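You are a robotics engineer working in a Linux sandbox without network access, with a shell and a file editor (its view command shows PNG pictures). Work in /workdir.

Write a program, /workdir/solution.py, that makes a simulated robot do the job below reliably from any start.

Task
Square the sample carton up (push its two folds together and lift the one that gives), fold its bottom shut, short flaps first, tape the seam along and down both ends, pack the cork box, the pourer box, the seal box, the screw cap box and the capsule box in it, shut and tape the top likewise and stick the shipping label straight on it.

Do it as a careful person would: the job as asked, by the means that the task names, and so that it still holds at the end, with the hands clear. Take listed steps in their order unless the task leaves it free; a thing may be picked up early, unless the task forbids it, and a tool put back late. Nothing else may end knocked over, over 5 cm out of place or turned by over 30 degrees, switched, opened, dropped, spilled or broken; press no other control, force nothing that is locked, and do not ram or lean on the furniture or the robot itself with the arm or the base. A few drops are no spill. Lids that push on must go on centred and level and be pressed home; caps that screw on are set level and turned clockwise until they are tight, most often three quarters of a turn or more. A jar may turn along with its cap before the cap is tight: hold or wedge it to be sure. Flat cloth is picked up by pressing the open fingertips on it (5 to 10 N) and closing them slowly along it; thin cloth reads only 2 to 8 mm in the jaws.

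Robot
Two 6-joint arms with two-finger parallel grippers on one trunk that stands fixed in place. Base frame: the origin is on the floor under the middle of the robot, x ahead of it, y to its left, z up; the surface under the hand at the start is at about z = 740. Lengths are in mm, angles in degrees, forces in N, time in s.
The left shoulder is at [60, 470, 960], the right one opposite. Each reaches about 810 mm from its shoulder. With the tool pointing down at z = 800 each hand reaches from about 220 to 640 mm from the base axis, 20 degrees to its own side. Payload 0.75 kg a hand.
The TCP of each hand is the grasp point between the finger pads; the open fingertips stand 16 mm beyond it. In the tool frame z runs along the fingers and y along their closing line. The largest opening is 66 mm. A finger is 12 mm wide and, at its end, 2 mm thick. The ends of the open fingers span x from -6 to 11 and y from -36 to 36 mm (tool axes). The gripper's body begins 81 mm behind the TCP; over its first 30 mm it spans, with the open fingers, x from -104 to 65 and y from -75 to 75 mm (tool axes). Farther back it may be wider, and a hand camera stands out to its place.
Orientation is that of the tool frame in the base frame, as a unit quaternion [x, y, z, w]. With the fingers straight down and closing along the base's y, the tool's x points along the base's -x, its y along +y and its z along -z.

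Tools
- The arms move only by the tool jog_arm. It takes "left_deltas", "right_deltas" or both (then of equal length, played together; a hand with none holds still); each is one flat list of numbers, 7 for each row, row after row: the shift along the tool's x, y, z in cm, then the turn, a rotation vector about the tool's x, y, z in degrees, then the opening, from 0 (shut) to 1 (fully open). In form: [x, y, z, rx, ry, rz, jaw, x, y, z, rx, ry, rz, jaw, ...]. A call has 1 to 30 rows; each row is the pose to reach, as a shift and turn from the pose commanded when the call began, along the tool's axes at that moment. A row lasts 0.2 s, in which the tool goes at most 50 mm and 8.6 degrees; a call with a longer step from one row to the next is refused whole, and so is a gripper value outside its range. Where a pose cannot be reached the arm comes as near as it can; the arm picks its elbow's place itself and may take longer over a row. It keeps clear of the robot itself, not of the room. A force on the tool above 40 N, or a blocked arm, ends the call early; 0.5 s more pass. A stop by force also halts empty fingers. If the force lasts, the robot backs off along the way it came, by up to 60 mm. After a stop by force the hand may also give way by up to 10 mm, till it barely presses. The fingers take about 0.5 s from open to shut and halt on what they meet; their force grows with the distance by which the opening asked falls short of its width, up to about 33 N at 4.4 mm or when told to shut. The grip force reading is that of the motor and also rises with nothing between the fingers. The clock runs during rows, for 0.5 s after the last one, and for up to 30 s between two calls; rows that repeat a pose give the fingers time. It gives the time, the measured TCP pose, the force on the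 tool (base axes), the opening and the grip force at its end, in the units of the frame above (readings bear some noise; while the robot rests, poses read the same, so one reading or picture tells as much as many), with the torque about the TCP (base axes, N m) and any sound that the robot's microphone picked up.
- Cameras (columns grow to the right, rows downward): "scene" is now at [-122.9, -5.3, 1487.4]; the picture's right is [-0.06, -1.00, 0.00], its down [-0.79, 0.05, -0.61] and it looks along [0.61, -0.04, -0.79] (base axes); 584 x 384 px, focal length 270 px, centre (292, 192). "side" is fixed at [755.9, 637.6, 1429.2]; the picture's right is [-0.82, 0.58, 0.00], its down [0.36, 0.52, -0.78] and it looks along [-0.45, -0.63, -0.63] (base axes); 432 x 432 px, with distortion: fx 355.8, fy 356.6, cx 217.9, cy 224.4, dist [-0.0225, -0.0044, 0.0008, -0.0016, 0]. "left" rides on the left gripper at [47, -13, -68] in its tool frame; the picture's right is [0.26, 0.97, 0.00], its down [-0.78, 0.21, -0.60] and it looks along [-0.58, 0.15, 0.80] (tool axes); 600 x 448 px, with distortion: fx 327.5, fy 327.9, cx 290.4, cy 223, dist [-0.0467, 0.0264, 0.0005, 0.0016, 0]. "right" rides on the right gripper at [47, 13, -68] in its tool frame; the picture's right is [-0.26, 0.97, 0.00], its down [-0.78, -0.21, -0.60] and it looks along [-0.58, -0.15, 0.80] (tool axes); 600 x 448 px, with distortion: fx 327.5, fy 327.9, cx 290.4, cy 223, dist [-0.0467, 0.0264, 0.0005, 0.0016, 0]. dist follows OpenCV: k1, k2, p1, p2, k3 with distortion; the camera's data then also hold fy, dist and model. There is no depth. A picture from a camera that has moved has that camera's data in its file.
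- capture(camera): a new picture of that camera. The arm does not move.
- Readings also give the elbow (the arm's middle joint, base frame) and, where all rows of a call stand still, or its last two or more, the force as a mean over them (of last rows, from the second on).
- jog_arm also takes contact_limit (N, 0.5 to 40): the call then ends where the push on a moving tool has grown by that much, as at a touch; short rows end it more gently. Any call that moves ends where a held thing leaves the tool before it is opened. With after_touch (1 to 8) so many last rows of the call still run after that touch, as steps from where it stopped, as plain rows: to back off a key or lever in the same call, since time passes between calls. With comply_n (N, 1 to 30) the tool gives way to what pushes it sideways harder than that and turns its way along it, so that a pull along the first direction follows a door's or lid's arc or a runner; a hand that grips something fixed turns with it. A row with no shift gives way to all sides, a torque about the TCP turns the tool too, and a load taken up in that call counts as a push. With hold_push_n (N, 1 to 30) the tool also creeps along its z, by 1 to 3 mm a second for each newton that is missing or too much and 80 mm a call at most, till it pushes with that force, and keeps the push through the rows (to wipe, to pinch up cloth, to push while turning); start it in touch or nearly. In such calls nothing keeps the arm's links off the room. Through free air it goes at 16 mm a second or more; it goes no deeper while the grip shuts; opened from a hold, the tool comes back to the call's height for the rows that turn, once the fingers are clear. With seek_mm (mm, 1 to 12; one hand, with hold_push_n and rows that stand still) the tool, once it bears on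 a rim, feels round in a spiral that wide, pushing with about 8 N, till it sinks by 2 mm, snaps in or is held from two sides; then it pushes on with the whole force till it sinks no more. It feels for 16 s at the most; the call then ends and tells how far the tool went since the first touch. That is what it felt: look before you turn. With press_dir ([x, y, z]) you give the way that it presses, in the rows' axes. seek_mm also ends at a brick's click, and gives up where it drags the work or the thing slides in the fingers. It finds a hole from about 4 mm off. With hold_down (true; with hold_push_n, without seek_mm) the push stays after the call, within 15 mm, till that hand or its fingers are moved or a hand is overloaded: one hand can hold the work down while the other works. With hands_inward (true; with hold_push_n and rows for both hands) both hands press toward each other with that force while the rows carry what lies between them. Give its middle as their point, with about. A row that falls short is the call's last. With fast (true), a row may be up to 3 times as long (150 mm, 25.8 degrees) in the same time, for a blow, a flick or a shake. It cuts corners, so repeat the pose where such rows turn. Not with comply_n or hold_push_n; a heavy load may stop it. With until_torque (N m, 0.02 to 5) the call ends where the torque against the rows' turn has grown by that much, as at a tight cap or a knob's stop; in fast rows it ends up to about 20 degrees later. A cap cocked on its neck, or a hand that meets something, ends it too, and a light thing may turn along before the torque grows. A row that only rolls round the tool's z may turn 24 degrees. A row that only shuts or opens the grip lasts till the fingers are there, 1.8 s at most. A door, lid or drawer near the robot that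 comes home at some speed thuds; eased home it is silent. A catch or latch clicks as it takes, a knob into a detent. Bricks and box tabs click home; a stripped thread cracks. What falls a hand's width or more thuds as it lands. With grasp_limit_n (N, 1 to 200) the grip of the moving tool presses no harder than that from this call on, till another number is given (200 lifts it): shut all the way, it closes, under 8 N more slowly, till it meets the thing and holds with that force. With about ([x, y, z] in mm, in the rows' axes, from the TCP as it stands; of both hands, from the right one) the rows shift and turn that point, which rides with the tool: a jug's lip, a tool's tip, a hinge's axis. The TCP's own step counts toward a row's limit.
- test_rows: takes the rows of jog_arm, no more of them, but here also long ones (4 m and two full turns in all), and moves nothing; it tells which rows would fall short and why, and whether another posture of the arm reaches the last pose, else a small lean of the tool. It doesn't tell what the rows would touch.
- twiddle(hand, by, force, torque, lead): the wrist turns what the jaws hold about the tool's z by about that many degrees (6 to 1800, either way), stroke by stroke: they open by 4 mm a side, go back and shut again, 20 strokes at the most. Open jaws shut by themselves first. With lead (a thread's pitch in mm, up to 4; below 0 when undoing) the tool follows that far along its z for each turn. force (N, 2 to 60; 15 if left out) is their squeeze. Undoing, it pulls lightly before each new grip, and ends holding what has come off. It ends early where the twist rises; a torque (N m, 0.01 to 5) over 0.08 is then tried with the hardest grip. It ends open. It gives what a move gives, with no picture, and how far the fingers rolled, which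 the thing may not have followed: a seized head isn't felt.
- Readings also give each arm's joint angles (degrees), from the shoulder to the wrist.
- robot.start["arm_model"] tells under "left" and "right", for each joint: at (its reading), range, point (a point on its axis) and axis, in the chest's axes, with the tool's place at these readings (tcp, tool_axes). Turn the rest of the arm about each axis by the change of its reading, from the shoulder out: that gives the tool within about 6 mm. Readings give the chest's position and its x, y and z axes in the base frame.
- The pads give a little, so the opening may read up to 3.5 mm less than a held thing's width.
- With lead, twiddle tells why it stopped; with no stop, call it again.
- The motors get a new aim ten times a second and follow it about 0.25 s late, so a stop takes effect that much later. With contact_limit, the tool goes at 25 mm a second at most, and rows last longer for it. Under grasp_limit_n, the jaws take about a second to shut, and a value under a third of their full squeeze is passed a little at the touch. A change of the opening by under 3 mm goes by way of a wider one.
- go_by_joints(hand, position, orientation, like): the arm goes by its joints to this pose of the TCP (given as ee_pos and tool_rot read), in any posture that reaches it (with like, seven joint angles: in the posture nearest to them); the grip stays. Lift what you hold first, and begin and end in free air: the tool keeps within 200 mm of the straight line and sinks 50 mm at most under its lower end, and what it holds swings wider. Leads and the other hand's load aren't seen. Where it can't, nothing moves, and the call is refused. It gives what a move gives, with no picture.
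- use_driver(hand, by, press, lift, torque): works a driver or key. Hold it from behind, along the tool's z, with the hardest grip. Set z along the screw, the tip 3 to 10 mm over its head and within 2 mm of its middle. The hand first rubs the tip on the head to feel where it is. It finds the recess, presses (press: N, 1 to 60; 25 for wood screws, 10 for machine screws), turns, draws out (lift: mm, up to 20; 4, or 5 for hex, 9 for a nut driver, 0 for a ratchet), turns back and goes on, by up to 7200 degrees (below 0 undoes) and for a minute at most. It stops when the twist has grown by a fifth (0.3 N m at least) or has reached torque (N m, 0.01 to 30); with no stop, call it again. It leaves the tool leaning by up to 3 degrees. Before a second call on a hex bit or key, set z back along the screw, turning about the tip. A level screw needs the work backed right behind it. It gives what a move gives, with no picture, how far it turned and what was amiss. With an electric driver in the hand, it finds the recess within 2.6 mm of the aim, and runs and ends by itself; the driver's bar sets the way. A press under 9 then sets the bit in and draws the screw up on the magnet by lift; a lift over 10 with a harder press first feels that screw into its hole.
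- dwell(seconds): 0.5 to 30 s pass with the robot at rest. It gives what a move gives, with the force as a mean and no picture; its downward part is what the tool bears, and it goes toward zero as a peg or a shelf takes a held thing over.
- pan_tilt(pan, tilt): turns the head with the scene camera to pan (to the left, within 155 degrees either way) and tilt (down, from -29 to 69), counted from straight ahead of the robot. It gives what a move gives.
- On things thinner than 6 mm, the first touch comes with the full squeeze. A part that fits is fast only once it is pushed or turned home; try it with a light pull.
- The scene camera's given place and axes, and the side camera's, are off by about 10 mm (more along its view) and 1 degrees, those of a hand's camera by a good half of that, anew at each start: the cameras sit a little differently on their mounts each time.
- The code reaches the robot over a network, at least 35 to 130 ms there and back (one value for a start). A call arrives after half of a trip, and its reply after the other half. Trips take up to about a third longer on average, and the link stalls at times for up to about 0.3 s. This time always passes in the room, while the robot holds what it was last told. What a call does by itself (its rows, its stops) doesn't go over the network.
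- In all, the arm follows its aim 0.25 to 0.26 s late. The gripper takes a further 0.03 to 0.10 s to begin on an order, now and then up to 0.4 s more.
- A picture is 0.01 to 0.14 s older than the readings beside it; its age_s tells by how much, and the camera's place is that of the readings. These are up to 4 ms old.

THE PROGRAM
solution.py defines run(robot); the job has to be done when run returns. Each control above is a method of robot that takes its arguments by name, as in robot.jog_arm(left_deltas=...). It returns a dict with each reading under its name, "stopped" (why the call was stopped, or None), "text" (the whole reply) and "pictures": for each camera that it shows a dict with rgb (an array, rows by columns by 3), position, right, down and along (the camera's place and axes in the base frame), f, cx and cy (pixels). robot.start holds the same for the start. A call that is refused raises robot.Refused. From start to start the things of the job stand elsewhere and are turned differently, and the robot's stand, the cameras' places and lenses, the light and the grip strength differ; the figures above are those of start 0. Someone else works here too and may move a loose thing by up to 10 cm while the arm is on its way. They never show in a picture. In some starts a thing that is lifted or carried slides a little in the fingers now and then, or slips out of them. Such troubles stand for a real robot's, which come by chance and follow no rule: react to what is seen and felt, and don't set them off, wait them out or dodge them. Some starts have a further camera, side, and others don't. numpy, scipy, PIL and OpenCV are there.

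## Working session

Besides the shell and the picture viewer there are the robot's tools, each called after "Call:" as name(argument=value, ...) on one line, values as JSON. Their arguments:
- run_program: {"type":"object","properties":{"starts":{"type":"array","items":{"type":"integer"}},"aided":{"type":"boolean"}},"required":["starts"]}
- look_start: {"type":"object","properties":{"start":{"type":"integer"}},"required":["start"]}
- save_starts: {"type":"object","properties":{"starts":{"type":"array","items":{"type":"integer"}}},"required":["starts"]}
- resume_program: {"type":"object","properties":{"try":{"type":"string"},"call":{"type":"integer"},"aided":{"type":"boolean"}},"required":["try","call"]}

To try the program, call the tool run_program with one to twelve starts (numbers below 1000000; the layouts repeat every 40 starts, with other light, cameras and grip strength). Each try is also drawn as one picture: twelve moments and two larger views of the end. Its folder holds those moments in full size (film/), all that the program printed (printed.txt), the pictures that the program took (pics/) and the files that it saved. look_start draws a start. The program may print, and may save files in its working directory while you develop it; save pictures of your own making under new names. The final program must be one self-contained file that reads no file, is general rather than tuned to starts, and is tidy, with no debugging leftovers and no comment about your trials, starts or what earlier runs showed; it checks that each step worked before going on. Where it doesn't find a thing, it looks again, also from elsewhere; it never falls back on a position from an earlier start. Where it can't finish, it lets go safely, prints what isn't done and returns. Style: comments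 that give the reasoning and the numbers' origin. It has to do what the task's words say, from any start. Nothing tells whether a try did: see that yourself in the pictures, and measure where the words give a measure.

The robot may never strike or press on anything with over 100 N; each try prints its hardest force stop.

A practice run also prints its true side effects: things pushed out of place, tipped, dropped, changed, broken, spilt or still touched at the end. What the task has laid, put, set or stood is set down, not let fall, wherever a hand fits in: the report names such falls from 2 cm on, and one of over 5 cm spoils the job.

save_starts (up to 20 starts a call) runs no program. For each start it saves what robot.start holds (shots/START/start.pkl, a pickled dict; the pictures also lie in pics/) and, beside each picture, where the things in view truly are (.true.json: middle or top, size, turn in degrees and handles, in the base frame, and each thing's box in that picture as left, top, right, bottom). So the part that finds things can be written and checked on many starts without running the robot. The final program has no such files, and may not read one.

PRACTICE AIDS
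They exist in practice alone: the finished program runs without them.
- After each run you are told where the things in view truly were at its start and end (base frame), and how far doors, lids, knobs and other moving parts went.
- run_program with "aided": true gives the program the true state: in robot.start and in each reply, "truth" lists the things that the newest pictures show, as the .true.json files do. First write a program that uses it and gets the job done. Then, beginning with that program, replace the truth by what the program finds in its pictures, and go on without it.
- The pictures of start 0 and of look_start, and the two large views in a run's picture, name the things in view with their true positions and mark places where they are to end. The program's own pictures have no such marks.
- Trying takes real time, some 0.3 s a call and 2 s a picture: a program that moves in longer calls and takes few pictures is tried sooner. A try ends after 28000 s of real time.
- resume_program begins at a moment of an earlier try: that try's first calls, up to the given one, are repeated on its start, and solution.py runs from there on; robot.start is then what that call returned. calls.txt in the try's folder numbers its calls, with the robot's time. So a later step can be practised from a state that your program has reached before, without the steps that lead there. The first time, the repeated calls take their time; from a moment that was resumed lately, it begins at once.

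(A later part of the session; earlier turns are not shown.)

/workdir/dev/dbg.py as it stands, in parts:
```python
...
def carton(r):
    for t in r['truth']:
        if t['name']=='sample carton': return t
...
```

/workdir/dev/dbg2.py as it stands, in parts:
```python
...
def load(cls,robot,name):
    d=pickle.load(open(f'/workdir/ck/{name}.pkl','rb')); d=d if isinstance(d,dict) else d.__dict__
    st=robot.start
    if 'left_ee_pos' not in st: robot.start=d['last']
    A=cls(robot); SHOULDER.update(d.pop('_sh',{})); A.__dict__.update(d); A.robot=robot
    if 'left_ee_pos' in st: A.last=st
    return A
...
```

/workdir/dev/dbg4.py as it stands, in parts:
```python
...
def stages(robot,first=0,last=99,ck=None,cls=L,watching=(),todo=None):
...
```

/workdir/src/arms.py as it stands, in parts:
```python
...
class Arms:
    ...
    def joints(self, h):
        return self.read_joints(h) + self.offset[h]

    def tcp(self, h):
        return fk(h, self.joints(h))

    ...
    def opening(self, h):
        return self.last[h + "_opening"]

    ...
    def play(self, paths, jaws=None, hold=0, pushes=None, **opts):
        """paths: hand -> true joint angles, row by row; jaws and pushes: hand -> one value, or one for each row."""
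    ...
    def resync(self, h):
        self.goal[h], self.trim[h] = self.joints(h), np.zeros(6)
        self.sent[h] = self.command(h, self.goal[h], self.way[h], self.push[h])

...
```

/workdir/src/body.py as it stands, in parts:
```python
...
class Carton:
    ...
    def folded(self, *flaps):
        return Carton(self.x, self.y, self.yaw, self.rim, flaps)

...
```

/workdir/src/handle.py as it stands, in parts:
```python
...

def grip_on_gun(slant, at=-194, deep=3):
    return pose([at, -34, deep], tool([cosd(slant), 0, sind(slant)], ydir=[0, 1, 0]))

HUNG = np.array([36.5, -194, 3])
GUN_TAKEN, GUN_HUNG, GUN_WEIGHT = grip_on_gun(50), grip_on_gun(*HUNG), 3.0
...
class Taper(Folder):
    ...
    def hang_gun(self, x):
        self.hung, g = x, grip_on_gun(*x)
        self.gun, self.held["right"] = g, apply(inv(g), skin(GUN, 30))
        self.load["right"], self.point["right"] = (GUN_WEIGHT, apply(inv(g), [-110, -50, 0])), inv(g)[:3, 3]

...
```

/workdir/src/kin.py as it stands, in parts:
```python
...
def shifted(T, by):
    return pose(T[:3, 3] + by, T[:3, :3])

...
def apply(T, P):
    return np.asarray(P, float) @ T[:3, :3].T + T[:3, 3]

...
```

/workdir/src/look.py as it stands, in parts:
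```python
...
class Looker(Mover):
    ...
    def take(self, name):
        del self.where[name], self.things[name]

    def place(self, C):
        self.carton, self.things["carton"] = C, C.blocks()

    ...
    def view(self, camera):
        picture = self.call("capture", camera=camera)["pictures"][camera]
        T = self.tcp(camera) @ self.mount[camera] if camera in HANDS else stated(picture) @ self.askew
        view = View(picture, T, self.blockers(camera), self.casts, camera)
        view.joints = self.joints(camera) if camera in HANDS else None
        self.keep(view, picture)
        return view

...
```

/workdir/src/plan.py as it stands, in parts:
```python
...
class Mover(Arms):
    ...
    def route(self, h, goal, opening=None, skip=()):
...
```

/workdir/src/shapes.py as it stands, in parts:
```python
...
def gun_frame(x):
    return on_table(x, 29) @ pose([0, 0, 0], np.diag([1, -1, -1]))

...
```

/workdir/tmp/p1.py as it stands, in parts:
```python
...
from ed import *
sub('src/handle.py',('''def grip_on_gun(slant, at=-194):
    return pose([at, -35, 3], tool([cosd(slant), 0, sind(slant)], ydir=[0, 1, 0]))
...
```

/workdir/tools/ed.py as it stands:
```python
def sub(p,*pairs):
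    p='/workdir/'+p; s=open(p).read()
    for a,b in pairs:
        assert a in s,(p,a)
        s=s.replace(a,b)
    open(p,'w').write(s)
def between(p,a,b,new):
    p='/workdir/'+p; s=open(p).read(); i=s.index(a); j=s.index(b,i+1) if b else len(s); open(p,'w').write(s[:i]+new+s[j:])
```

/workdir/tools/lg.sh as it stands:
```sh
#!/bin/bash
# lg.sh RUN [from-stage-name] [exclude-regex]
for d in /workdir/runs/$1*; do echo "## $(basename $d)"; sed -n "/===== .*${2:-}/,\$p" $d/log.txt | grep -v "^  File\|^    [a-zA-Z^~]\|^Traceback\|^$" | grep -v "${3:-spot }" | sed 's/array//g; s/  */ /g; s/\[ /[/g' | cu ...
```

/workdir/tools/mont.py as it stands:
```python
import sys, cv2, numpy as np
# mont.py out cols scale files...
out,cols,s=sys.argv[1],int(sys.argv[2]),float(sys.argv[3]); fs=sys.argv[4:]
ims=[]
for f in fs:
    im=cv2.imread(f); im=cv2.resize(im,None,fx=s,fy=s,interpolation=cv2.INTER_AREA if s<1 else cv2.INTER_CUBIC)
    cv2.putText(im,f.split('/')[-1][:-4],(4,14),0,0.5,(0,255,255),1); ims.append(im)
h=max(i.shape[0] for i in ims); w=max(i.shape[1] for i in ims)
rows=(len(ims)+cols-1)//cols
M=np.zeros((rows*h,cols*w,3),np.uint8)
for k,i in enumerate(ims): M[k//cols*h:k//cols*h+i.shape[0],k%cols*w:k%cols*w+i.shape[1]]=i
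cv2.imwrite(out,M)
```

View /workdir/tmp/a.png

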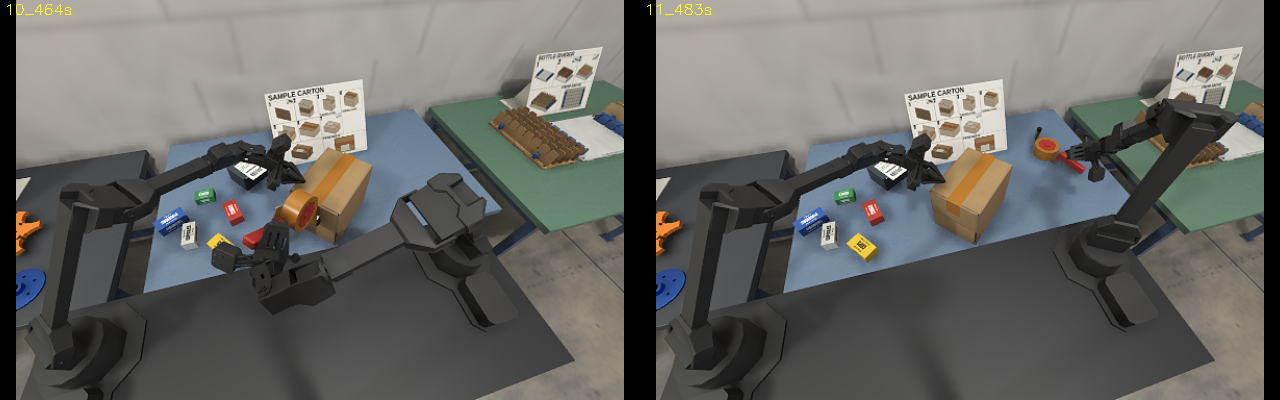

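```bash
cd /workdir; grep -n "def load" -A12 dev/dbg.py dev/dbg2.py | head -40; cat > solution.py <<'E'
import sys; sys.path.insert(0,'/workdir/dev')
from dbg4 import *
def run(robot):
    s=load(L,robot,'072_start10_s6'); s.stage_name='x'
    s.take('gun'); s.place(s.carton.folded(90,90,90,90)); s.hang_gun(np.array([38.3,-198.7,11])); s.jaw=dict(left=0.,right=0.)
    s.resync('right'); s.resync('left')
    T=gun_frame([641,-633,4])@GUN_TAKEN; goal=ik('right',shifted(T,100*UP)); path=[s.goal['right']]
    for q in s.route('right',goal,0):
        n=np.ceil(max(np.degrees(np.abs(q-path[-1])).max()/7.5,gap(fk('right',q),fk('right',path[-1]))[0]/42)/0.8)
        path+=list(np.linspace(path[-1],q,int(n)+1)[1:]); print(len(path))
    path=path[1:]
    for a,b in zip([0,30]+list(range(36,len(path),4)),[30]+list(range(36,len(path),4))+[99]):
        r=s.play({'right':path[a:b]})
        s.view('right'); s.view('scene'); g=[t for t in s.truth if 'gun' in t['name']]; T=s.tcp('right')
        print('row',b,'tcp',T[:3,3].round(),g and (apply(GUN_HUNG@inv(T),g[0]['centre'])-[-142,-52,0]).round(1),g and (apply(GUN_HUNG@inv(T),g[0]['handles'][0])).round(1),s.opening('right'),r)
        if r: break
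E
```

```text
dev/dbg.py:32:def load(robot,name):
dev/dbg.py-33-    A=pickle.load(open(f'/workdir/ck/{name}.pkl','rb')); A.robot=robot
dev/dbg.py-34-    if 'left_ee_pos' in robot.start: A.last=robot.start
dev/dbg.py-35-    return A
dev/dbg.py-36-def brief(A,tag,cam='scene',hands=HANDS):
dev/dbg.py-37-    r=shot(A,cam,tag)
dev/dbg.py-38-    print(A.calls,tag,*[f"{h[0]}e{(A.tcp(h)[:3,3]-A.want(h)[:3,3]).round().astype(int)}F{np.array(A.last[h+'_force']).round().astype(int)}".replace('  ',' ') for h in hands],truth(r))
dev/dbg.py-39-def carton(r):
dev/dbg.py-40-    for t in r['truth']:
dev/dbg.py-41-        if t['name']=='sample carton': return t
dev/dbg.py-42-def angle(r,names=('left wall','right wall')):
dev/dbg.py-43-    for t in r['truth']:
dev/dbg.py-44-        if t['name'] in ['sample carton '+n for n in names]: return t['now']
--
dev/dbg2.py:20:def load(cls,robot,name):
dev/dbg2.py-21-    d=pickle.load(open(f'/workdir/ck/{name}.pkl','rb')); d=d if isinstance(d,dict) else d.__dict__
dev/dbg2.py-22-    st=robot.start
dev/dbg2.py-23-    if 'left_ee_pos' not in st: robot.start=d['last']
dev/dbg2.py-24-    A=cls(robot); SHOULDER.update(d.pop('_sh',{})); A.__dict__.update(d); A.robot=robot
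dev/dbg2.py-25-    if 'left_ee_pos' in st: A.last=st
dev/dbg2.py-26-    return A
dev/dbg2.py-27-def push(A,h):
dev/dbg2.py-28-    q=A.joints(h); tau=STIFF*(q-A.goal[h])*1e3; J=jac(h,q); P=J[:3]+np.cross(J[3:].T,16*fk(h,q)[:3,2]).T
dev/dbg2.py-29-    w=np.array([1,1,1,.5,.5,.1])
dev/dbg2.py-30-    return np.linalg.lstsq(P.T*w[:,None],tau*w,rcond=None)[0]
dev/dbg2.py-31-def tube(wall,flaps):
dev/dbg2.py-32-    t=np.radians(wall); side=173*np.array([np.cos(t),0,np.sin(t)]); A,B=np.array([-122.,0,0]),np.array([122.,0,0]); out={}
```

Call:
resume_program(try="078_start10", call=299, aided=true)

```text
start 10: the program ran to its end; ended at 486 s after 15 calls; force stops 0; side effects: sample carton back bottom is still touched; carton gun is still touched; carton gun does not stay where it was left; picture: runs/079_start10/film.png
truly, at the start (base frame, mm): sample carton middle [414.0, -164.0, 742.0], turned -87.0 degrees; cork box middle [443.0, 165.0, 759.0], turned -163.0 degrees; sample carton inside top [369.0, -167.0, 828.0], turned -87.0 degrees; pourer box middle [429.0, 56.0, 760.0], turned -40.0 degrees; seal box middle [549.0, 268.0, 757.0], turned 93.0 degrees; screw cap box middle [306.0, 205.0, 758.0], turned 39.0 degrees; capsule box middle [380.0, 312.0, 760.0], turned 1.0 degrees; shipping label middle [603.0, 74.0, 815.0], turned -54.0 degrees; label feeder middle [624.0, 89.0, 777.0], turned -54.0 degrees; sample carton left bottom flap middle [322.0, -134.0, 749.0], turned to 0.0 degrees (shut 90.0, open 0.0); sample carton front bottom flap middle [320.0, -170.0, 742.0], turned to 0.0 degrees (shut 90.0, open 0.0); sample carton left wall middle [412.0, -129.0, 749.0], turned to 2.0 degrees (shut 90.0, open 0.0); sample carton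 left top flap middle [502.0, -124.0, 749.0], turned to 0.0 degrees (shut 90.0, open 0.0); sample carton back bottom flap middle [330.0, -339.0, 752.0], turned to 0.0 degrees (shut 90.0, open 0.0); sample carton front top flap middle [508.0, -159.0, 742.0], turned to 0.0 degrees (shut 90.0, open 0.0); sample carton back wall middle [423.0, -334.0, 752.0], turned to 178.0 degrees (shut 90.0, open 0.0)
truly, at the end (base frame, mm): sample carton middle [311.0, -255.0, 876.0], turned -46.0 degrees; cork box middle [443.0, 165.0, 759.0], turned -163.0 degrees; sample carton inside top [373.0, -195.0, 921.0], turned -46.0 degrees; pourer box middle [457.0, 380.0, 760.0], turned 120.0 degrees; seal box middle [549.0, 268.0, 757.0], turned 93.0 degrees; screw cap box middle [306.0, 205.0, 758.0], turned 39.0 degrees; capsule box middle [380.0, 312.0, 760.0], turned 1.0 degrees; shipping label middle [603.0, 74.0, 815.0], turned -54.0 degrees; sample carton left bottom flap middle [319.0, -139.0, 923.0], turned to 90.0 degrees (shut 90.0, open 0.0); sample carton back bottom flap middle [405.0, -165.0, 927.0], turned to 90.3 degrees (shut 90.0, open 0.0); red tape gun middle [507.0, -588.0, 859.0], turned 4.0 degrees; sample carton back wall middle [436.0, -135.0, 876.0], turned to 90.3 degrees (shut 90.0, open 0.0); sample carton left wall middle [289.0, -107.0, 876.0], turned to 89.7 degrees (shut 90.0, open 0.0); sample carton front bottom flap middle [342.0, -225.0, 927.0], turned to 90.2 degrees (shut 90.0, open 0.0); sample carton right bottom flap middle [428.0, -252.0, 923.0], turned to 90.0 degrees (shut 90.0, open 0.0); sample carton back top flap middle [436.0, -135.0, 783.0], turned to 0.1 degrees (shut 90.0, open 0.0)
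truly, parts that move: sample carton left bottom flap turns from 90 (shut) to 0 (open) degrees: 0 at the start, 0 to 90 on the way, 90 at the end; sample carton front bottom flap turns from 90 (shut) to 0 (open) degrees: 0 at the start, 0 to 90.3 on the way, 90.2 at the end; sample carton left wall turns from 90 (shut) to 0 (open) degrees: 2 at the start, 2 to 89.9 on the way, 89.7 at the end; sample carton left top flap turns from 90 (shut) to 0 (open) degrees: 0 at the start, 0 to 0 on the way, 0 at the end; sample carton back bottom flap turns from 90 (shut) to 0 (open) degrees: 0 at the start, 0 to 90.3 on the way, 90.3 at the end; sample carton front top flap turns from 90 (shut) to 0 (open) degrees: 0 at the start, -0.2 to 2.4 on the way, 0.6 at the end; sample carton back wall turns from 90 (shut) to 0 (open) degrees: 178 at the start, 90.1 to 178 on the way, 90.3 at the end; sample carton right wall turns from 90 (shut) to 0 (open) degrees: 89.9 at the start, 89.7 to 89.9 on the way, 89.7 at the end
12
34
44
row 30 tcp [ 434. -525. 1135.] [ 9.2  1.4 -7.3] [-226.1  -33.9    4.8] 21.6 None
row 36 tcp [ 451. -601. 1042.] [ 9.1  1.1 -6.8] [-225.6  -34.8    4.3] 21.6 None
row 40 tcp [ 468. -604.  948.] [ 9.6  0.3 -6.4] [-225.6  -34.8    3.4] 21.6 None
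row 99 tcp [ 448. -611.  866.] [ 9.7  0.2 -6.2] [-225.8  -35.6    2.5] 21.6 None
```

```bash
cd /workdir; cat > solution.py <<'E'
import sys; sys.path.insert(0,'/workdir/dev')
from dbg4 import *
def run(robot):
    s=load(L,robot,'072_start10_s6'); s.stage_name='x'
    s.view('right'); s.view('scene'); g=[t for t in s.truth if 'gun' in t['name']]; T=s.tcp('right')
    print(np.degrees(s.joints('right')).round(),T[:3,3].round(),g,g and (apply(GUN_HUNG@inv(T),g[0]['centre'])-[-142,-52,0]).round(1),g and (apply(GUN_HUNG@inv(T),g[0]['handles'][0])).round(1),s.opening('right'))
E
python tools/mont.py tmp/a.png 2 1 runs/074_start10/film/1[01]*.png; tail -3 runs/076_start10/calls.txt; grep -n "" runs/077_start10/calls.txt | sed -n 312,322p
```

```text
330 514.2 s capture
331 514.4 s capture
332 514.5 s capture
312:312 470.2 s jog_arm
313:313 470.2 s capture
314:314 470.4 s capture
315:315 470.5 s capture
316:316 478.7 s jog_arm
317:317 485.3 s jog_arm
318:318 486.7 s jog_arm
319:319 488.7 s jog_arm
320:320 490.0 s jog_arm
321:321 491.4 s jog_arm
322:322 491.4 s capture
```

Call:
resume_program(try="078_start10", call=300, aided=true)

```text
start 10: the program ran to its end; ended at 477 s after 4 calls; force stops 0; side effects: sample carton back bottom is still touched; carton gun is still touched; picture: runs/080_start10/film.png
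truly, at the start (base frame, mm): sample carton middle [414.0, -164.0, 742.0], turned -87.0 degrees; cork box middle [443.0, 165.0, 759.0], turned -163.0 degrees; sample carton inside top [369.0, -167.0, 828.0], turned -87.0 degrees; pourer box middle [429.0, 56.0, 760.0], turned -40.0 degrees; seal box middle [549.0, 268.0, 757.0], turned 93.0 degrees; screw cap box middle [306.0, 205.0, 758.0], turned 39.0 degrees; capsule box middle [380.0, 312.0, 760.0], turned 1.0 degrees; shipping label middle [603.0, 74.0, 815.0], turned -54.0 degrees; label feeder middle [624.0, 89.0, 777.0], turned -54.0 degrees; sample carton left bottom flap middle [322.0, -134.0, 749.0], turned to 0.0 degrees (shut 90.0, open 0.0); sample carton front bottom flap middle [320.0, -170.0, 742.0], turned to 0.0 degrees (shut 90.0, open 0.0); sample carton left wall middle [412.0, -129.0, 749.0], turned to 2.0 degrees (shut 90.0, open 0.0); sample carton left top flap middle [502.0, -124.0, 749.0], turned to 0.0 degrees (shut 90.0, open 0.0); sample carton back bottom flap middle [330.0, -339.0, 752.0], turned to 0.0 degrees (shut 90.0, open 0.0); sample carton front top flap middle [508.0, -159.0, 742.0], turned to 0.0 degrees (shut 90.0, open 0.0); sample carton back wall middle [423.0, -334.0, 752.0], turned to 178.0 degrees (shut 90.0, open 0.0)
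truly, at the end (base frame, mm): sample carton middle [311.0, -255.0, 876.0], turned -46.0 degrees; cork box middle [443.0, 165.0, 759.0], turned -163.0 degrees; sample carton inside top [373.0, -195.0, 921.0], turned -46.0 degrees; pourer box middle [457.0, 380.0, 760.0], turned 120.0 degrees; seal box middle [549.0, 268.0, 757.0], turned 93.0 degrees; screw cap box middle [306.0, 205.0, 758.0], turned 39.0 degrees; capsule box middle [380.0, 312.0, 760.0], turned 1.0 degrees; shipping label middle [603.0, 74.0, 815.0], turned -54.0 degrees; sample carton left bottom flap middle [319.0, -139.0, 923.0], turned to 90.0 degrees (shut 90.0, open 0.0); sample carton back bottom flap middle [405.0, -165.0, 927.0], turned to 90.3 degrees (shut 90.0, open 0.0); red tape gun middle [415.0, -316.0, 1159.0], turned 68.0 degrees; sample carton back wall middle [436.0, -135.0, 876.0], turned to 90.3 degrees (shut 90.0, open 0.0); sample carton left wall middle [289.0, -107.0, 876.0], turned to 89.7 degrees (shut 90.0, open 0.0); sample carton front bottom flap middle [342.0, -225.0, 927.0], turned to 90.2 degrees (shut 90.0, open 0.0); sample carton right bottom flap middle [428.0, -252.0, 923.0], turned to 90.0 degrees (shut 90.0, open 0.0); sample carton back top flap middle [436.0, -135.0, 783.0], turned to 0.1 degrees (shut 90.0, open 0.0)
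truly, parts that move: sample carton left bottom flap turns from 90 (shut) to 0 (open) degrees: 0 at the start, 0 to 90 on the way, 90 at the end; sample carton front bottom flap turns from 90 (shut) to 0 (open) degrees: 0 at the start, 0 to 90.2 on the way, 90.2 at the end; sample carton left wall turns from 90 (shut) to 0 (open) degrees: 2 at the start, 2 to 89.7 on the way, 89.7 at the end; sample carton left top flap turns from 90 (shut) to 0 (open) degrees: 0 at the start, 0 to 0 on the way, 0 at the end; sample carton back bottom flap turns from 90 (shut) to 0 (open) degrees: 0 at the start, 0 to 90.3 on the way, 90.3 at the end; sample carton front top flap turns from 90 (shut) to 0 (open) degrees: 0 at the start, 0 to 0 on the way, 0 at the end; sample carton back wall turns from 90 (shut) to 0 (open) degrees: 178 at the start, 90.3 to 178 on the way, 90.3 at the end; sample carton back top flap turns from 90 (shut) to 0 (open) degrees: 0.1 at the start, 0.1 to 0.1 on the way, 0.1 at the end
[ 20. -19.  91.  -4.  69.  93.] [ 412. -357. 1204.] [{'name': 'red tape gun', 'centre': [415.0, -316.0, 1159.0], 'size': [307.0, 125.0, 58.0], 'yaw': 68.0, 'tilt': 62, 'foot_top_z': [1014.0, 1305.0], 'handles': [[399.0, -382.0, 1226.0]]}] [ 6.2  1.5 -3.9] [-229.8  -35.5    2.2] 21.6
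```

```bash
cd /workdir; cat > solution.py <<'E'
import sys; sys.path.insert(0,'/workdir/dev')
from dbg4 import *
def run(robot):
    s=load(L,robot,'072_start10_s6'); s.stage_name='x'
    s.take('gun'); s.place(s.carton.folded(90,90,90,90)); s.hang_gun(np.array([38.3,-198.7,11])); s.jaw=dict(left=0.,right=0.)
    s.resync('right'); s.resync('left')
    T=gun_frame([641,-633,4])@GUN_TAKEN; goal=ik('right',shifted(T,100*UP)); start=s.goal['right']
    def look(tag,r):
        s.view('right'); s.view('scene'); g=[t for t in s.truth if 'gun' in t['name']]; T=s.tcp('right')
        print(tag,'tcp',T[:3,3].round(),g and (apply(GUN_HUNG@inv(T),g[0]['centre'])-[-142,-52,0]).round(1),g and (apply(GUN_HUNG@inv(T),g[0]['handles'][0])).round(1),s.opening('right'),r)
    via=np.radians([-34.7,-17.8,109.5,28.2,58.4,132.8])
    for k in range(4):
        path=[s.goal['right']]
        for q in ([via,goal],[via,start])[k%2]:
            n=np.ceil(max(np.degrees(np.abs(q-path[-1])).max()/7.5,gap(fk('right',q),fk('right',path[-1]))[0]/42)/0.8)
            path+=list(np.linspace(path[-1],q,int(n)+1)[1:])
        r=s.play({'right':path[1:]}); look(k,r)
        if r: break
E
```

```text
(no output)
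```

Call:
resume_program(try="078_start10", call=300, aided=true)

```text
start 10: the program ran to its end; ended at 506 s after 16 calls; force stops 0; side effects: sample carton back bottom is still touched; carton gun is still touched; picture: runs/081_start10/film.png
truly, at the start (base frame, mm): sample carton middle [414.0, -164.0, 742.0], turned -87.0 degrees; cork box middle [443.0, 165.0, 759.0], turned -163.0 degrees; sample carton inside top [369.0, -167.0, 828.0], turned -87.0 degrees; pourer box middle [429.0, 56.0, 760.0], turned -40.0 degrees; seal box middle [549.0, 268.0, 757.0], turned 93.0 degrees; screw cap box middle [306.0, 205.0, 758.0], turned 39.0 degrees; capsule box middle [380.0, 312.0, 760.0], turned 1.0 degrees; shipping label middle [603.0, 74.0, 815.0], turned -54.0 degrees; label feeder middle [624.0, 89.0, 777.0], turned -54.0 degrees; sample carton left bottom flap middle [322.0, -134.0, 749.0], turned to 0.0 degrees (shut 90.0, open 0.0); sample carton front bottom flap middle [320.0, -170.0, 742.0], turned to 0.0 degrees (shut 90.0, open 0.0); sample carton left wall middle [412.0, -129.0, 749.0], turned to 2.0 degrees (shut 90.0, open 0.0); sample carton left top flap middle [502.0, -124.0, 749.0], turned to 0.0 degrees (shut 90.0, open 0.0); sample carton back bottom flap middle [330.0, -339.0, 752.0], turned to 0.0 degrees (shut 90.0, open 0.0); sample carton front top flap middle [508.0, -159.0, 742.0], turned to 0.0 degrees (shut 90.0, open 0.0); sample carton back wall middle [423.0, -334.0, 752.0], turned to 178.0 degrees (shut 90.0, open 0.0)
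truly, at the end (base frame, mm): sample carton middle [311.0, -255.0, 876.0], turned -46.0 degrees; cork box middle [443.0, 165.0, 759.0], turned -163.0 degrees; sample carton inside top [373.0, -195.0, 921.0], turned -46.0 degrees; pourer box middle [457.0, 380.0, 760.0], turned 120.0 degrees; seal box middle [549.0, 268.0, 757.0], turned 93.0 degrees; screw cap box middle [306.0, 205.0, 758.0], turned 39.0 degrees; capsule box middle [380.0, 312.0, 760.0], turned 1.0 degrees; shipping label middle [603.0, 74.0, 815.0], turned -54.0 degrees; sample carton left bottom flap middle [319.0, -139.0, 923.0], turned to 90.0 degrees (shut 90.0, open 0.0); sample carton back bottom flap middle [405.0, -165.0, 927.0], turned to 90.3 degrees (shut 90.0, open 0.0); red tape gun middle [419.0, -321.0, 1151.0], turned 60.0 degrees; sample carton back wall middle [436.0, -135.0, 876.0], turned to 90.3 degrees (shut 90.0, open 0.0); sample carton left wall middle [289.0, -107.0, 876.0], turned to 89.7 degrees (shut 90.0, open 0.0); sample carton front bottom flap middle [342.0, -225.0, 927.0], turned to 90.1 degrees (shut 90.0, open 0.0); sample carton right bottom flap middle [428.0, -252.0, 923.0], turned to 90.0 degrees (shut 90.0, open 0.0); sample carton back top flap middle [436.0, -135.0, 783.0], turned to 0.1 degrees (shut 90.0, open 0.0)
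truly, parts that move: sample carton left bottom flap turns from 90 (shut) to 0 (open) degrees: 0 at the start, 0 to 90 on the way, 90 at the end; sample carton front bottom flap turns from 90 (shut) to 0 (open) degrees: 0 at the start, 0 to 90.2 on the way, 90.1 at the end; sample carton left wall turns from 90 (shut) to 0 (open) degrees: 2 at the start, 2 to 89.7 on the way, 89.7 at the end; sample carton left top flap turns from 90 (shut) to 0 (open) degrees: 0 at the start, 0 to 0 on the way, 0 at the end; sample carton back bottom flap turns from 90 (shut) to 0 (open) degrees: 0 at the start, 0 to 90.3 on the way, 90.3 at the end; sample carton front top flap turns from 90 (shut) to 0 (open) degrees: 0 at the start, 0 to 0 on the way, 0 at the end; sample carton back wall turns from 90 (shut) to 0 (open) degrees: 178 at the start, 90.3 to 178 on the way, 90.3 at the end; sample carton back top flap turns from 90 (shut) to 0 (open) degrees: 0.1 at the start, 0.1 to 0.1 on the way, 0.1 at the end
0 tcp [ 437. -611.  858.] [ 7.3  0.  -5. ] [-228.   -35.6    2.9] 21.6 None
1 tcp [ 408. -357. 1203.] [8.  1.5 3.9] [-228.   -33.8    1.9] 21.6 None
2 tcp [ 436. -610.  858.] [10.4 -0.4  9.8] [-224.7  -34.5    2.1] 21.6 None
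3 tcp [ 408. -357. 1203.] [9.5 1.4 8.4] [-225.9  -33.9    1.5] 21.6 None
```

```bash
cd /workdir; sed -i 's/for k in range(4):/for k in range(24):/; s/r=s.play({.right.:path\[1:\]}); look(k,r)/r=s.play({"right":path[1:]}); (k%4==0 or r) and look(k,r)/' solution.py; grep -n "look(k" solution.py
```

```text
17:        r=s.play({"right":path[1:]}); (k%4==0 or r) and look(k,r)
```

Call:
resume_program(try="078_start10", call=300, aided=true)

```text
start 10: the program ran to its end; ended at 645 s after 50 calls; force stops 0; side effects: sample carton back bottom is still touched; carton gun is still touched; picture: runs/082_start10/film.png
truly, at the start (base frame, mm): sample carton middle [414.0, -164.0, 742.0], turned -87.0 degrees; cork box middle [443.0, 165.0, 759.0], turned -163.0 degrees; sample carton inside top [369.0, -167.0, 828.0], turned -87.0 degrees; pourer box middle [429.0, 56.0, 760.0], turned -40.0 degrees; seal box middle [549.0, 268.0, 757.0], turned 93.0 degrees; screw cap box middle [306.0, 205.0, 758.0], turned 39.0 degrees; capsule box middle [380.0, 312.0, 760.0], turned 1.0 degrees; shipping label middle [603.0, 74.0, 815.0], turned -54.0 degrees; label feeder middle [624.0, 89.0, 777.0], turned -54.0 degrees; sample carton left bottom flap middle [322.0, -134.0, 749.0], turned to 0.0 degrees (shut 90.0, open 0.0); sample carton front bottom flap middle [320.0, -170.0, 742.0], turned to 0.0 degrees (shut 90.0, open 0.0); sample carton left wall middle [412.0, -129.0, 749.0], turned to 2.0 degrees (shut 90.0, open 0.0); sample carton left top flap middle [502.0, -124.0, 749.0], turned to 0.0 degrees (shut 90.0, open 0.0); sample carton back bottom flap middle [330.0, -339.0, 752.0], turned to 0.0 degrees (shut 90.0, open 0.0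); sample carton front top flap middle [508.0, -159.0, 742.0], turned to 0.0 degrees (shut 90.0, open 0.0); sample carton back wall middle [423.0, -334.0, 752.0], turned to 178.0 degrees (shut 90.0, open 0.0)
truly, at the end (base frame, mm): sample carton middle [311.0, -255.0, 876.0], turned -46.0 degrees; cork box middle [443.0, 165.0, 759.0], turned -163.0 degrees; sample carton inside top [373.0, -195.0, 921.0], turned -46.0 degrees; pourer box middle [457.0, 380.0, 760.0], turned 120.0 degrees; seal box middle [549.0, 268.0, 757.0], turned 93.0 degrees; screw cap box middle [306.0, 205.0, 758.0], turned 39.0 degrees; capsule box middle [380.0, 312.0, 760.0], turned 1.0 degrees; shipping label middle [603.0, 74.0, 815.0], turned -54.0 degrees; sample carton left bottom flap middle [319.0, -139.0, 923.0], turned to 90.0 degrees (shut 90.0, open 0.0); sample carton back bottom flap middle [405.0, -165.0, 927.0], turned to 90.3 degrees (shut 90.0, open 0.0); red tape gun middle [421.0, -325.0, 1148.0], turned 58.0 degrees; sample carton back wall middle [436.0, -135.0, 876.0], turned to 90.4 degrees (shut 90.0, open 0.0); sample carton left wall middle [289.0, -108.0, 876.0], turned to 89.6 degrees (shut 90.0, open 0.0); sample carton front bottom flap middle [342.0, -225.0, 927.0], turned to 89.8 degrees (shut 90.0, open 0.0); sample carton right bottom flap middle [428.0, -252.0, 923.0], turned to 90.0 degrees (shut 90.0, open 0.0); sample carton back top flap middle [436.0, -135.0, 783.0], turned to 0.1 degrees (shut 90.0, open 0.0)
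truly, parts that move: sample carton left bottom flap turns from 90 (shut) to 0 (open) degrees: 0 at the start, 0 to 90 on the way, 90 at the end; sample carton front bottom flap turns from 90 (shut) to 0 (open) degrees: 0 at the start, 0 to 90.2 on the way, 89.8 at the end; sample carton left wall turns from 90 (shut) to 0 (open) degrees: 2 at the start, 2 to 89.7 on the way, 89.6 at the end; sample carton left top flap turns from 90 (shut) to 0 (open) degrees: 0 at the start, 0 to 0 on the way, 0 at the end; sample carton back bottom flap turns from 90 (shut) to 0 (open) degrees: 0 at the start, 0 to 90.3 on the way, 90.3 at the end; sample carton front top flap turns from 90 (shut) to 0 (open) degrees: 0 at the start, 0 to 0 on the way, 0 at the end; sample carton back wall turns from 90 (shut) to 0 (open) degrees: 178 at the start, 90.3 to 178 on the way, 90.4 at the end; sample carton back top flap turns from 90 (shut) to 0 (open) degrees: 0.1 at the start, 0.1 to 0.1 on the way, 0.1 at the end
0 tcp [ 439. -612.  861.] [ 6.7  0.4 -2.5] [-228.4  -35.2    1.8] 21.6 None
4 tcp [ 439. -611.  861.] [ 7.6 -0.1 -3. ] [-228.7  -35.7    1. ] 21.6 None
8 tcp [ 440. -611.  861.] [ 7.4  0.1 -1.9] [-228.5  -34.8   -0.1] 21.6 None
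12 tcp [ 440. -611.  861.] [8.2 0.3 5.5] [-227.6  -35.2    2.9] 21.6 None
16 tcp [ 440. -611.  860.] [ 9.2 -0.1 10.7] [-225.6  -35.2    4.1] 21.6 None
20 tcp [ 439. -611.  861.] [ 9.3 -0.2 11.2] [-225.5  -35.6    4.2] 21.6 None
```

```bash
cd /workdir
python - <<'E'
import sys; sys.path.insert(0,'tools')
from ed import *
sub('src/handle.py',('at=-194, deep=3','at=-202, deep=7'),('HUNG = np.array([36.5, -194, 3])','HUNG = np.array([35.5, -202, 7])'))
E
cat > solution.py <<'E'
import sys; sys.path.insert(0,'/workdir/dev')
from dbg4 import *
def run(robot):
    stages(robot,8,14,ck='072_start10_s6',watching=('seal','close_top'))
E
```

```text
(no output)
```

Call:
resume_program(try="072_start10", call=242, aided=true)

```text
start 10: the program ran to its end; ended at 890 s after 296 calls; force stops 0; side effects: none; picture: runs/083_start10/film.png
truly, at the start (base frame, mm): sample carton middle [414.0, -164.0, 742.0], turned -87.0 degrees; cork box middle [443.0, 165.0, 759.0], turned -163.0 degrees; sample carton inside top [369.0, -167.0, 828.0], turned -87.0 degrees; pourer box middle [429.0, 56.0, 760.0], turned -40.0 degrees; seal box middle [549.0, 268.0, 757.0], turned 93.0 degrees; screw cap box middle [306.0, 205.0, 758.0], turned 39.0 degrees; capsule box middle [380.0, 312.0, 760.0], turned 1.0 degrees; shipping label middle [603.0, 74.0, 815.0], turned -54.0 degrees; label feeder middle [624.0, 89.0, 777.0], turned -54.0 degrees; sample carton left bottom flap middle [322.0, -134.0, 749.0], turned to 0.0 degrees (shut 90.0, open 0.0); sample carton front bottom flap middle [320.0, -170.0, 742.0], turned to 0.0 degrees (shut 90.0, open 0.0); sample carton left wall middle [412.0, -129.0, 749.0], turned to 2.0 degrees (shut 90.0, open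 0.0); sample carton left top flap middle [502.0, -124.0, 749.0], turned to 0.0 degrees (shut 90.0, open 0.0); sample carton back bottom flap middle [330.0, -339.0, 752.0], turned to 0.0 degrees (shut 90.0, open 0.0); sample carton front top flap middle [508.0, -159.0, 742.0], turned to 0.0 degrees (shut 90.0, open 0.0); sample carton back wall middle [423.0, -334.0, 752.0], turned to 178.0 degrees (shut 90.0, open 0.0)
truly, at the end (base frame, mm): sample carton middle [437.0, -133.0, 792.0], turned -45.0 degrees; pourer box middle [417.0, -233.0, 805.0], turned 137.0 degrees; seal box middle [372.0, -131.0, 764.0], turned -43.0 degrees; screw cap box middle [323.0, -186.0, 765.0], turned -41.0 degrees; capsule box middle [328.0, -180.0, 803.0], turned -41.0 degrees; shipping label middle [603.0, 74.0, 815.0], turned -54.0 degrees; sample carton right top flap middle [431.0, -251.0, 839.0], turned to 90.0 degrees (shut 90.0, open 0.0); sample carton right wall middle [462.0, -281.0, 792.0], turned to 89.2 degrees (shut 90.0, open 0.0); sample carton back top flap middle [346.0, -227.0, 843.0], turned to 90.0 degrees (shut 90.0, open 0.0); sample carton right bottom flap middle [431.0, -251.0, 745.0], turned to 89.7 degrees (shut 90.0, open 0.0); sample carton back wall middle [316.0, -257.0, 792.0], turned to 90.8 degrees (shut 90.0, open 0.0); sample carton left top flap middle [321.0, -139.0, 839.0], turned to 90.0 degrees (shut 90.0, open 0.0); sample carton front top flap middle [406.0, -163.0, 843.0], turned to 90.3 degrees (shut 90.0, open 0.0); sample carton left wall middle [290.0, -109.0, 792.0], turned to 89.2 degrees (shut 90.0, open 0.0); red tape gun middle [509.0, -595.0, 769.0], turned 5.0 degrees; sample carton back bottom flap middle [346.0, -227.0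, 742.0], turned to 90.0 degrees (shut 90.0, open 0.0)
truly, parts that move: sample carton left bottom flap turns from 90 (shut) to 0 (open) degrees: 0 at the start, 0 to 90 on the way, 89.7 at the end; sample carton front bottom flap turns from 90 (shut) to 0 (open) degrees: 0 at the start, 0 to 90.3 on the way, 90 at the end; sample carton left wall turns from 90 (shut) to 0 (open) degrees: 2 at the start, 2 to 89.9 on the way, 89.2 at the end; sample carton left top flap turns from 90 (shut) to 0 (open) degrees: 0 at the start, 0 to 94.8 on the way, 90 at the end; sample carton back bottom flap turns from 90 (shut) to 0 (open) degrees: 0 at the start, 0 to 90.3 on the way, 90 at the end; sample carton front top flap turns from 90 (shut) to 0 (open) degrees: 0 at the start, -0.2 to 90.3 on the way, 90.3 at the end; sample carton back wall turns from 90 (shut) to 0 (open) degrees: 178 at the start, 90.1 to 178 on the way, 90.8 at the end; sample carton right wall turns from 90 (shut) to 0 (open) degrees: 89.9 at the start, 89.2 to 89.9 on the way, 89.2 at the end
FAILED label Stuck('there is no way to take the label')
```

```bash
cd /workdir; W=250 tools/lg.sh 083_start10 | grep -v "force {" | sed 's/lF[^ ]* //; s/c\[.*th [0-9.]* //' | cut -c1-150 | head -150
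```

```text
## 083_start10
240 ===== 8 seal t 378.1 cpu 0
245 v1 carton [371.7 -195.6 -46.3 0.4 87. 87.1 48.5 50.7] 85.6
245 true [87, 87, 50, 51]
247 watch pressed rF[0,0,1][0,0,-2] [90, 90, 90, 90]
250 v4 carton [371.9 -196.3 -46.7 -0.1 90. 90. 90.5 93.4] 85.6
250 true [90, 90, 90, 90]
261 v7 gun in hand [41.6 -202.7 12.4 -0.1] 68.0
264 watch near 152 -55 lag [0. -3. -2.] bias [0. 0. 0.] rF[-1,-1,0][2,2,2] [90, 90, 90, 90] roller [148, 10, -51] op 21.6
265 REPLY None ['heard: rip']
266 watch wall 136 -40 lag [2. 4. -8.] bias [0. -3. -1.] rF[-5,8,-1][-2,0,9] [90, 90, 90, 90] roller [134, 3, -35] op 23.5
267 REPLY None ['heard: rip']
268 watch wall 136 -12 lag [2. 2. -4.] bias [0. 0. -7.] rF[-5,8,-2][-3,0,12] [90, 90, 90, 90] roller [134, 3, -10] op 23.5
269 REPLY None ['heard: rip']
270 v11 gun in hand [40.5 -202.7 14.1 1.5] 74.0
271 watch over 108 24 lag [18. -6. 7.] bias [0. 2. -11.] rF[0,0,0][-11,14,4] [90, 90, 90, 90] roller [79, 10, 19] op 21.6
272 REPLY None ['heard: rip']
273 v13 gun in hand [40.5 -202.6 14.3 2.7] 75.5
274 watch top 80 14 lag [-3. 4. 3.] bias [15. -3. -5.] rF[0,2,-9][-8,8,3] [90, 90, 90, 90] roller [65, -2, 14] op 21.6
275 REPLY None ['heard: rip']
276 v15 gun in hand [40.7 -202.6 14.3 1.9] 68.3
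277 watch top 40 14 lag [-0. 1. 3.] bias [12. 0. -5.] rF[0,1,-9][-8,8,2] [90, 90, 90, 90] roller [22, 2, 15] op 21.6
278 REPLY None ['heard: rip']
279 v17 gun in hand [40. -202.6 15.3 2.5] 58.3
280 watch top -15 14 lag [-1. 0. 3.] bias [11. 1. -5.] rF[0,2,-9][-9,7,2] [90, 90, 90, 90] roller [-34, 2, 15] op 21.6
281 v18 steady the carton (-70, -60, 35, 0) 15.3
284 REPLY None ['heard: rip']
285 watch top -65 14 lag [-1. -4. 1.] bias [11. 1. -5.] rF[-1,1,-9][-4,10,4] [90, 90, 90, 90] roller [-83, 4, 14] op 21.6
286 REPLY None ['heard: rip, rip']
287 watch top -112 14 lag [-13. -3. 0.] bias [10. -3. -5.] rF[-3,1,-9][6,2,4] [90, 90, 90, 90] roller [-103, 2, 12] op 22.4
289 watch round -146 -10 lag [1. 4. 12.] bias [0. -5. -5.] rF[-1,0,0][0,2,-7] [90, 90, 90, 90] roller [-150, -4, -27] op 21.6
290 REPLY None ['heard: rip']
291 watch wall -136 -35 lag [-9. 9. -4.] bias [1. -2. 5.] rF[6,-3,-2][0,-10,0] [90, 90, 90, 90] roller [-137, -4, -44] op 22.7
293 watch wall -136 -62 lag [-9. 2. -0.] bias [1. 5. 1.] rF[5,-3,-1][0,-10,-1] [90, 90, 90, 90] roller [-137, 2, -75] op 22.7
294 REPLY None ['heard: snap']
295 watch cut -230 -30 lag [-1. -7. -0.] bias [1. 6. 1.] rF[0,0,1][0,0,-1] [90, 90, 90, 90] roller [-249, 10, -36] op 22.7
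307 v29 carton [369.8 -190.1 -46.5 -2.6 90. 90. 90.2 87.7] 72.3
307 true [90, 90, 90, 90]
312 v32 carton [374.3 -196.7 -46. -0.1 90. 90. 90.1 89.3] 96.8
312 true [90, 90, 90, 90]
312 v32 tape seam [68, 68, 66, 68, 67, 67, 68, 68, 71, 70, 69, 71, 73, 73, 69, 72, 72, 72, 73, 72, 74, 74, 78] None
312 v32 tape left end [50, 43, 41, 42, 45, 44, 36, 22, 10] None
312 v32 tape right end [34, 33, 29, 31, 33, 31, 32, 5, 0] None
312 ===== 9 turn_over t 496.8 cpu 6
312 v32 carry the carton (0, (50, 50, 50)) 17.3
312 v32 carry the carton (0, (35, 35, 35)) 19.9
319 v35 carton [373.1 -196.6 -47.8 2.8 90. 90. 91.7 90.3] 66.5
319 true [90, 90, 90, 90]
320 watch carrying rF[-5,6,0][0,-3,-2]
321 watch carrying rF[-2,7,1][3,-2,-1]
322 watch carrying rF[-1,8,0][2,-1,1]
323 watch carrying rF[-1,-1,2][0,0,-2]
326 v38 carton [363.8 -130.8 -92.1 1.4 90. 90. 91. 89.9] 68.4
326 true [90, 90, 90, 90]
326 v38 carry the carton (180, (25, 0, -38)) 16.0
326 v38 carry the carton (180, (25, 0, -38)) 32.8
333 v41 carton [366.2 -131.8 -90.5 1.3 90. 90. 90. 90.1] 79.7
333 true [90, 90, 90, 90]
334 watch carrying rF[0,9,0][2,-3,0]
336 watch carrying rF[-3,10,-1][6,-6,1]
337 watch carrying rF[-2,11,-2][6,-6,2]
338 watch carrying rF[0,0,0][0,0,0]
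341 v44 carton [347.6 -51.1 -72.6 -2.5 2.1 0.6 0.3 -0.3] 56.8
341 true [0, 0, 0, 0]
341 ===== 10 fill t 549.9 cpu 10
348 v46 pick cork Grip(end=1, tilt=33, lean=0, slack=17) 10.5
354 watch over rF[2,-2,-1][-2,2,2]
355 watch down rF[3,-2,-1][-2,2,3]
363 v48 pick pourer Grip(end=1, tilt=40, lean=0, slack=17) 14.0
369 watch over rF[3,-2,-2][-3,2,4]
370 watch down rF[3,-2,-2][-3,2,4]
378 v50 pick seal Grip(end=0, tilt=0, lean=0, slack=17) 10.0
386 watch over rF[3,-2,-2][-3,2,4]
387 watch down rF[3,-2,-2][-3,2,4]
394 v52 pick screw cap Grip(end=0, tilt=0, lean=0, slack=17) 12.0
401 watch over rF[3,-2,-2][-3,2,4]
402 watch down rF[3,-2,-2][-3,2,4]
407 v54 pick capsule Grip(end=0, tilt=0, lean=0, slack=17) 16.0
412 watch over rF[3,-2,-2][-3,2,4]
413 watch down rF[3,-2,-2][-3,2,4]
415 ===== 11 shift t 703.9 cpu 16
415 v54 carry the carton (0, (58, 58, 58)) 6.7
415 v54 carry the carton (0, (35, 35, 35)) 13.7
421 v57 carton [347.6 -50.6 -72.6 -2.7 1. -0.1 -1.4 0.2] 60.4
421 true [0, 0, 0, 0]
422 watch carrying rF[-3,8,1][3,-4,-3]
423 watch carrying rF[-4,8,0][-1,-8,-2]
424 watch carrying rF[-4,8,0][0,-8,-2]
425 watch carrying rF[1,0,0][-2,0,-1]
428 v60 carton [368.5 -194.8 -46. -2. -1.7 -0.5 2.1 -0.3] 48.9
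428 true [0, 0, 0, 0]
431 v62 carton [369. -194.4 -46.6 -2. -1.2 -0.1 0.9 0.3] 57.6
431 true [0, 0, 1, 0]
431 ===== 12 close_top t 728.8 cpu 20
436 v65 carton [368.9 -191.9 -46.6 0.9 0.4 -0.3 1.4 -0.1] 84.6
436 true [0, 0, 1, 0]
438 watch down rF[-1,0,-2][0,-1,-3] [86, 93, 1, 0]
442 watch settled rF[1,-1,-2][-2,1,-3] [94, 94, 1, 0]
444 watch clamped rF[1,0,-2][-2,-1,-3] [91, 84, 0, 0]
446 watch turned rF[-2,0,-4][2,-1,1] [94, 89, 49, 50]
448 watch opened rF[2,3,-4][-1,-5,4] [89, 89, 31, 52]
450 watch 50 rF[1,2,0][-1,-3,-3] [88, 88, 47, 51]
452 watch 90 rF[0,1,-10][-1,-2,-1] [90, 90, 90, 51]
454 watch opened rF[0,1,-10][-1,-2,-1] [95, 90, 90, 25]
456 watch 50 rF[0,1,-10][-1,-2,-2] [90, 90, 90, 47]
458 watch 90 rF[0,1,-10][-1,-2,-2] [90, 90, 90, 90]
460 watch off rF[0,0,2][-2,0,-3] [90, 90, 90, 90]
464 v79 carton [374.8 -196.2 -43.9 1.3 89. 85.4 49.5 51. ] 57.6
464 true [88, 88, 52, 49]
464 ===== 13 seal t 778.2 cpu 22
468 v81 carton [371.5 -194.2 -44.9 1.3 87. 87.1 51.3 49.2] 83.7
468 true [88, 88, 52, 49]
470 watch pressed rF[0,0,0][0,0,0] [90, 90, 90, 90]
473 v84 carton [375.6 -195.9 -44.8 -0.2 90. 90. 90.4 90.5] 92.7
473 true [90, 90, 90, 90]
483 v87 gun in hand [41.7 -203.8 11.5 0.5] 68.9
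486 watch near 152 -55 lag [-1. -2. -1.] bias [0. 0. 0.] rF[-1,0,0][2,1,1] [90, 90, 90, 90] roller [150, 6, -50] op 21.6
487 REPLY None ['heard: rip, snap, rip']
488 watch wall 136 -40 lag [3. 2. -8.] bias [-1. -2. -1.] rF[-5,7,-1][-3,1,10] [90, 90, 90, 90] roller [134, 2, -36] op 23.5
489 REPLY None ['heard: rip']
490 watch wall 136 -12 lag [4. 1. -3.] bias [-1. 0. -8.] rF[-5,8,-1][-3,1,12] [90, 90, 90, 90] roller [133, 0, -11] op 23.5
491 REPLY None ['heard: rip']
492 v91 gun in hand [40.5 -203.8 14. 2. ] 73.1
493 watch over 108 24 lag [18. -5. 8.] bias [-1. 1. -11.] rF[0,0,0][-10,13,3] [90, 90, 90, 90] roller [82, 10, 17] op 21.8
494 REPLY None ['heard: rip']
495 v93 gun in hand [40.4 -203.7 14.4 3.1] 70.1
496 watch top 80 14 lag [-2. 4. 3.] bias [13. -3. -4.] rF[0,2,-10][-9,7,2] [90, 90, 90, 90] roller [65, -1, 14] op 21.6
497 REPLY None ['heard: rip']
498 v95 gun in hand [40.5 -203.7 14.2 2. ] 63.7
499 watch top 40 14 lag [0. 1. 3.] bias [12. 1. -4.] rF[0,2,-9][-10,7,1] [90, 0, 90, 90] roller [21, -1, 15] op 21.6
500 REPLY None ['heard: rip, rip']
501 v97 gun in hand [40. -203.7 14.8 2.9] 61.0
502 watch top -15 14 lag [-2. -1. 3.] bias [12. 2. -4.] rF[0,2,-9][-8,6,1] [90, 0, 90, 90] roller [-32, 2, 15] op 21.6
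503 v98 steady the carton (-70, -60, 35, 0) 19.3
506 REPLY None ['heard: rip']
507 watch top -65 14 lag [-3. -7. 1.] bias [10. 1. -4.] rF[-3,0,-7][-1,9,3] [90, 0, 90, 90] roller [-83, 4, 14] op 21.6
508 REPLY None ['heard: rip, rip']
509 watch top -112 14 lag [-9. -3. -0.] bias [8. -4. -4.] rF[-3,0,-8][6,4,4] [90, 0, 90, 90] roller [-112, -1, 13] op 22.1
511 watch round -146 -10 lag [2. 6. 10.] bias [1. -7. -4.] rF[-1,0,0][-1,2,-6] [90, 0, 90, 90] roller [-151, -6, -25] op 21.6
512 REPLY None ['heard: rip']
513 watch wall -136 -35 lag [-10. 5. -3.] bias [2. -2. 4.] rF[4,-4,-1][3,-8,-1] [90, 0, 90, 90] roller [-138, -3, -46] op 23.2
514 REPLY None ['heard: snap, rip']
515 watch wall -136 -62 lag [-10. 2. -1.] bias [2. 2. 2.] rF[5,-4,-1][3,-8,-1] [90, 0, 90, 90] roller [-138, 2, -76] op 23.2
516 REPLY None ['heard: snap']
517 watch cut -230 -30 lag [-4. -4. -0.] bias [2. 3. 1.] rF[0,0,0][2,-1,0] [90, 0, 90, 90] roller [-247, 7, -36] op 23.0
529 v109 carton [373.7 -194.8 -45.5 -2.4 90. 89.9 65.2 92.3] 73.0
529 true [90, 0, 90, 90]
534 v112 carton [376.8 -196.9 -45.1 -1.3 90. 90. 90.2 90.2] 97.6
534 true [90, 90, 90, 90]
534 v112 tape seam [67, 65, 66, 69, 67, 69, 68, 67, 68, 69, 71, 72, 71, 74, 72, 73, 71, 71, 72, 73, 75, 74, 76] None
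```

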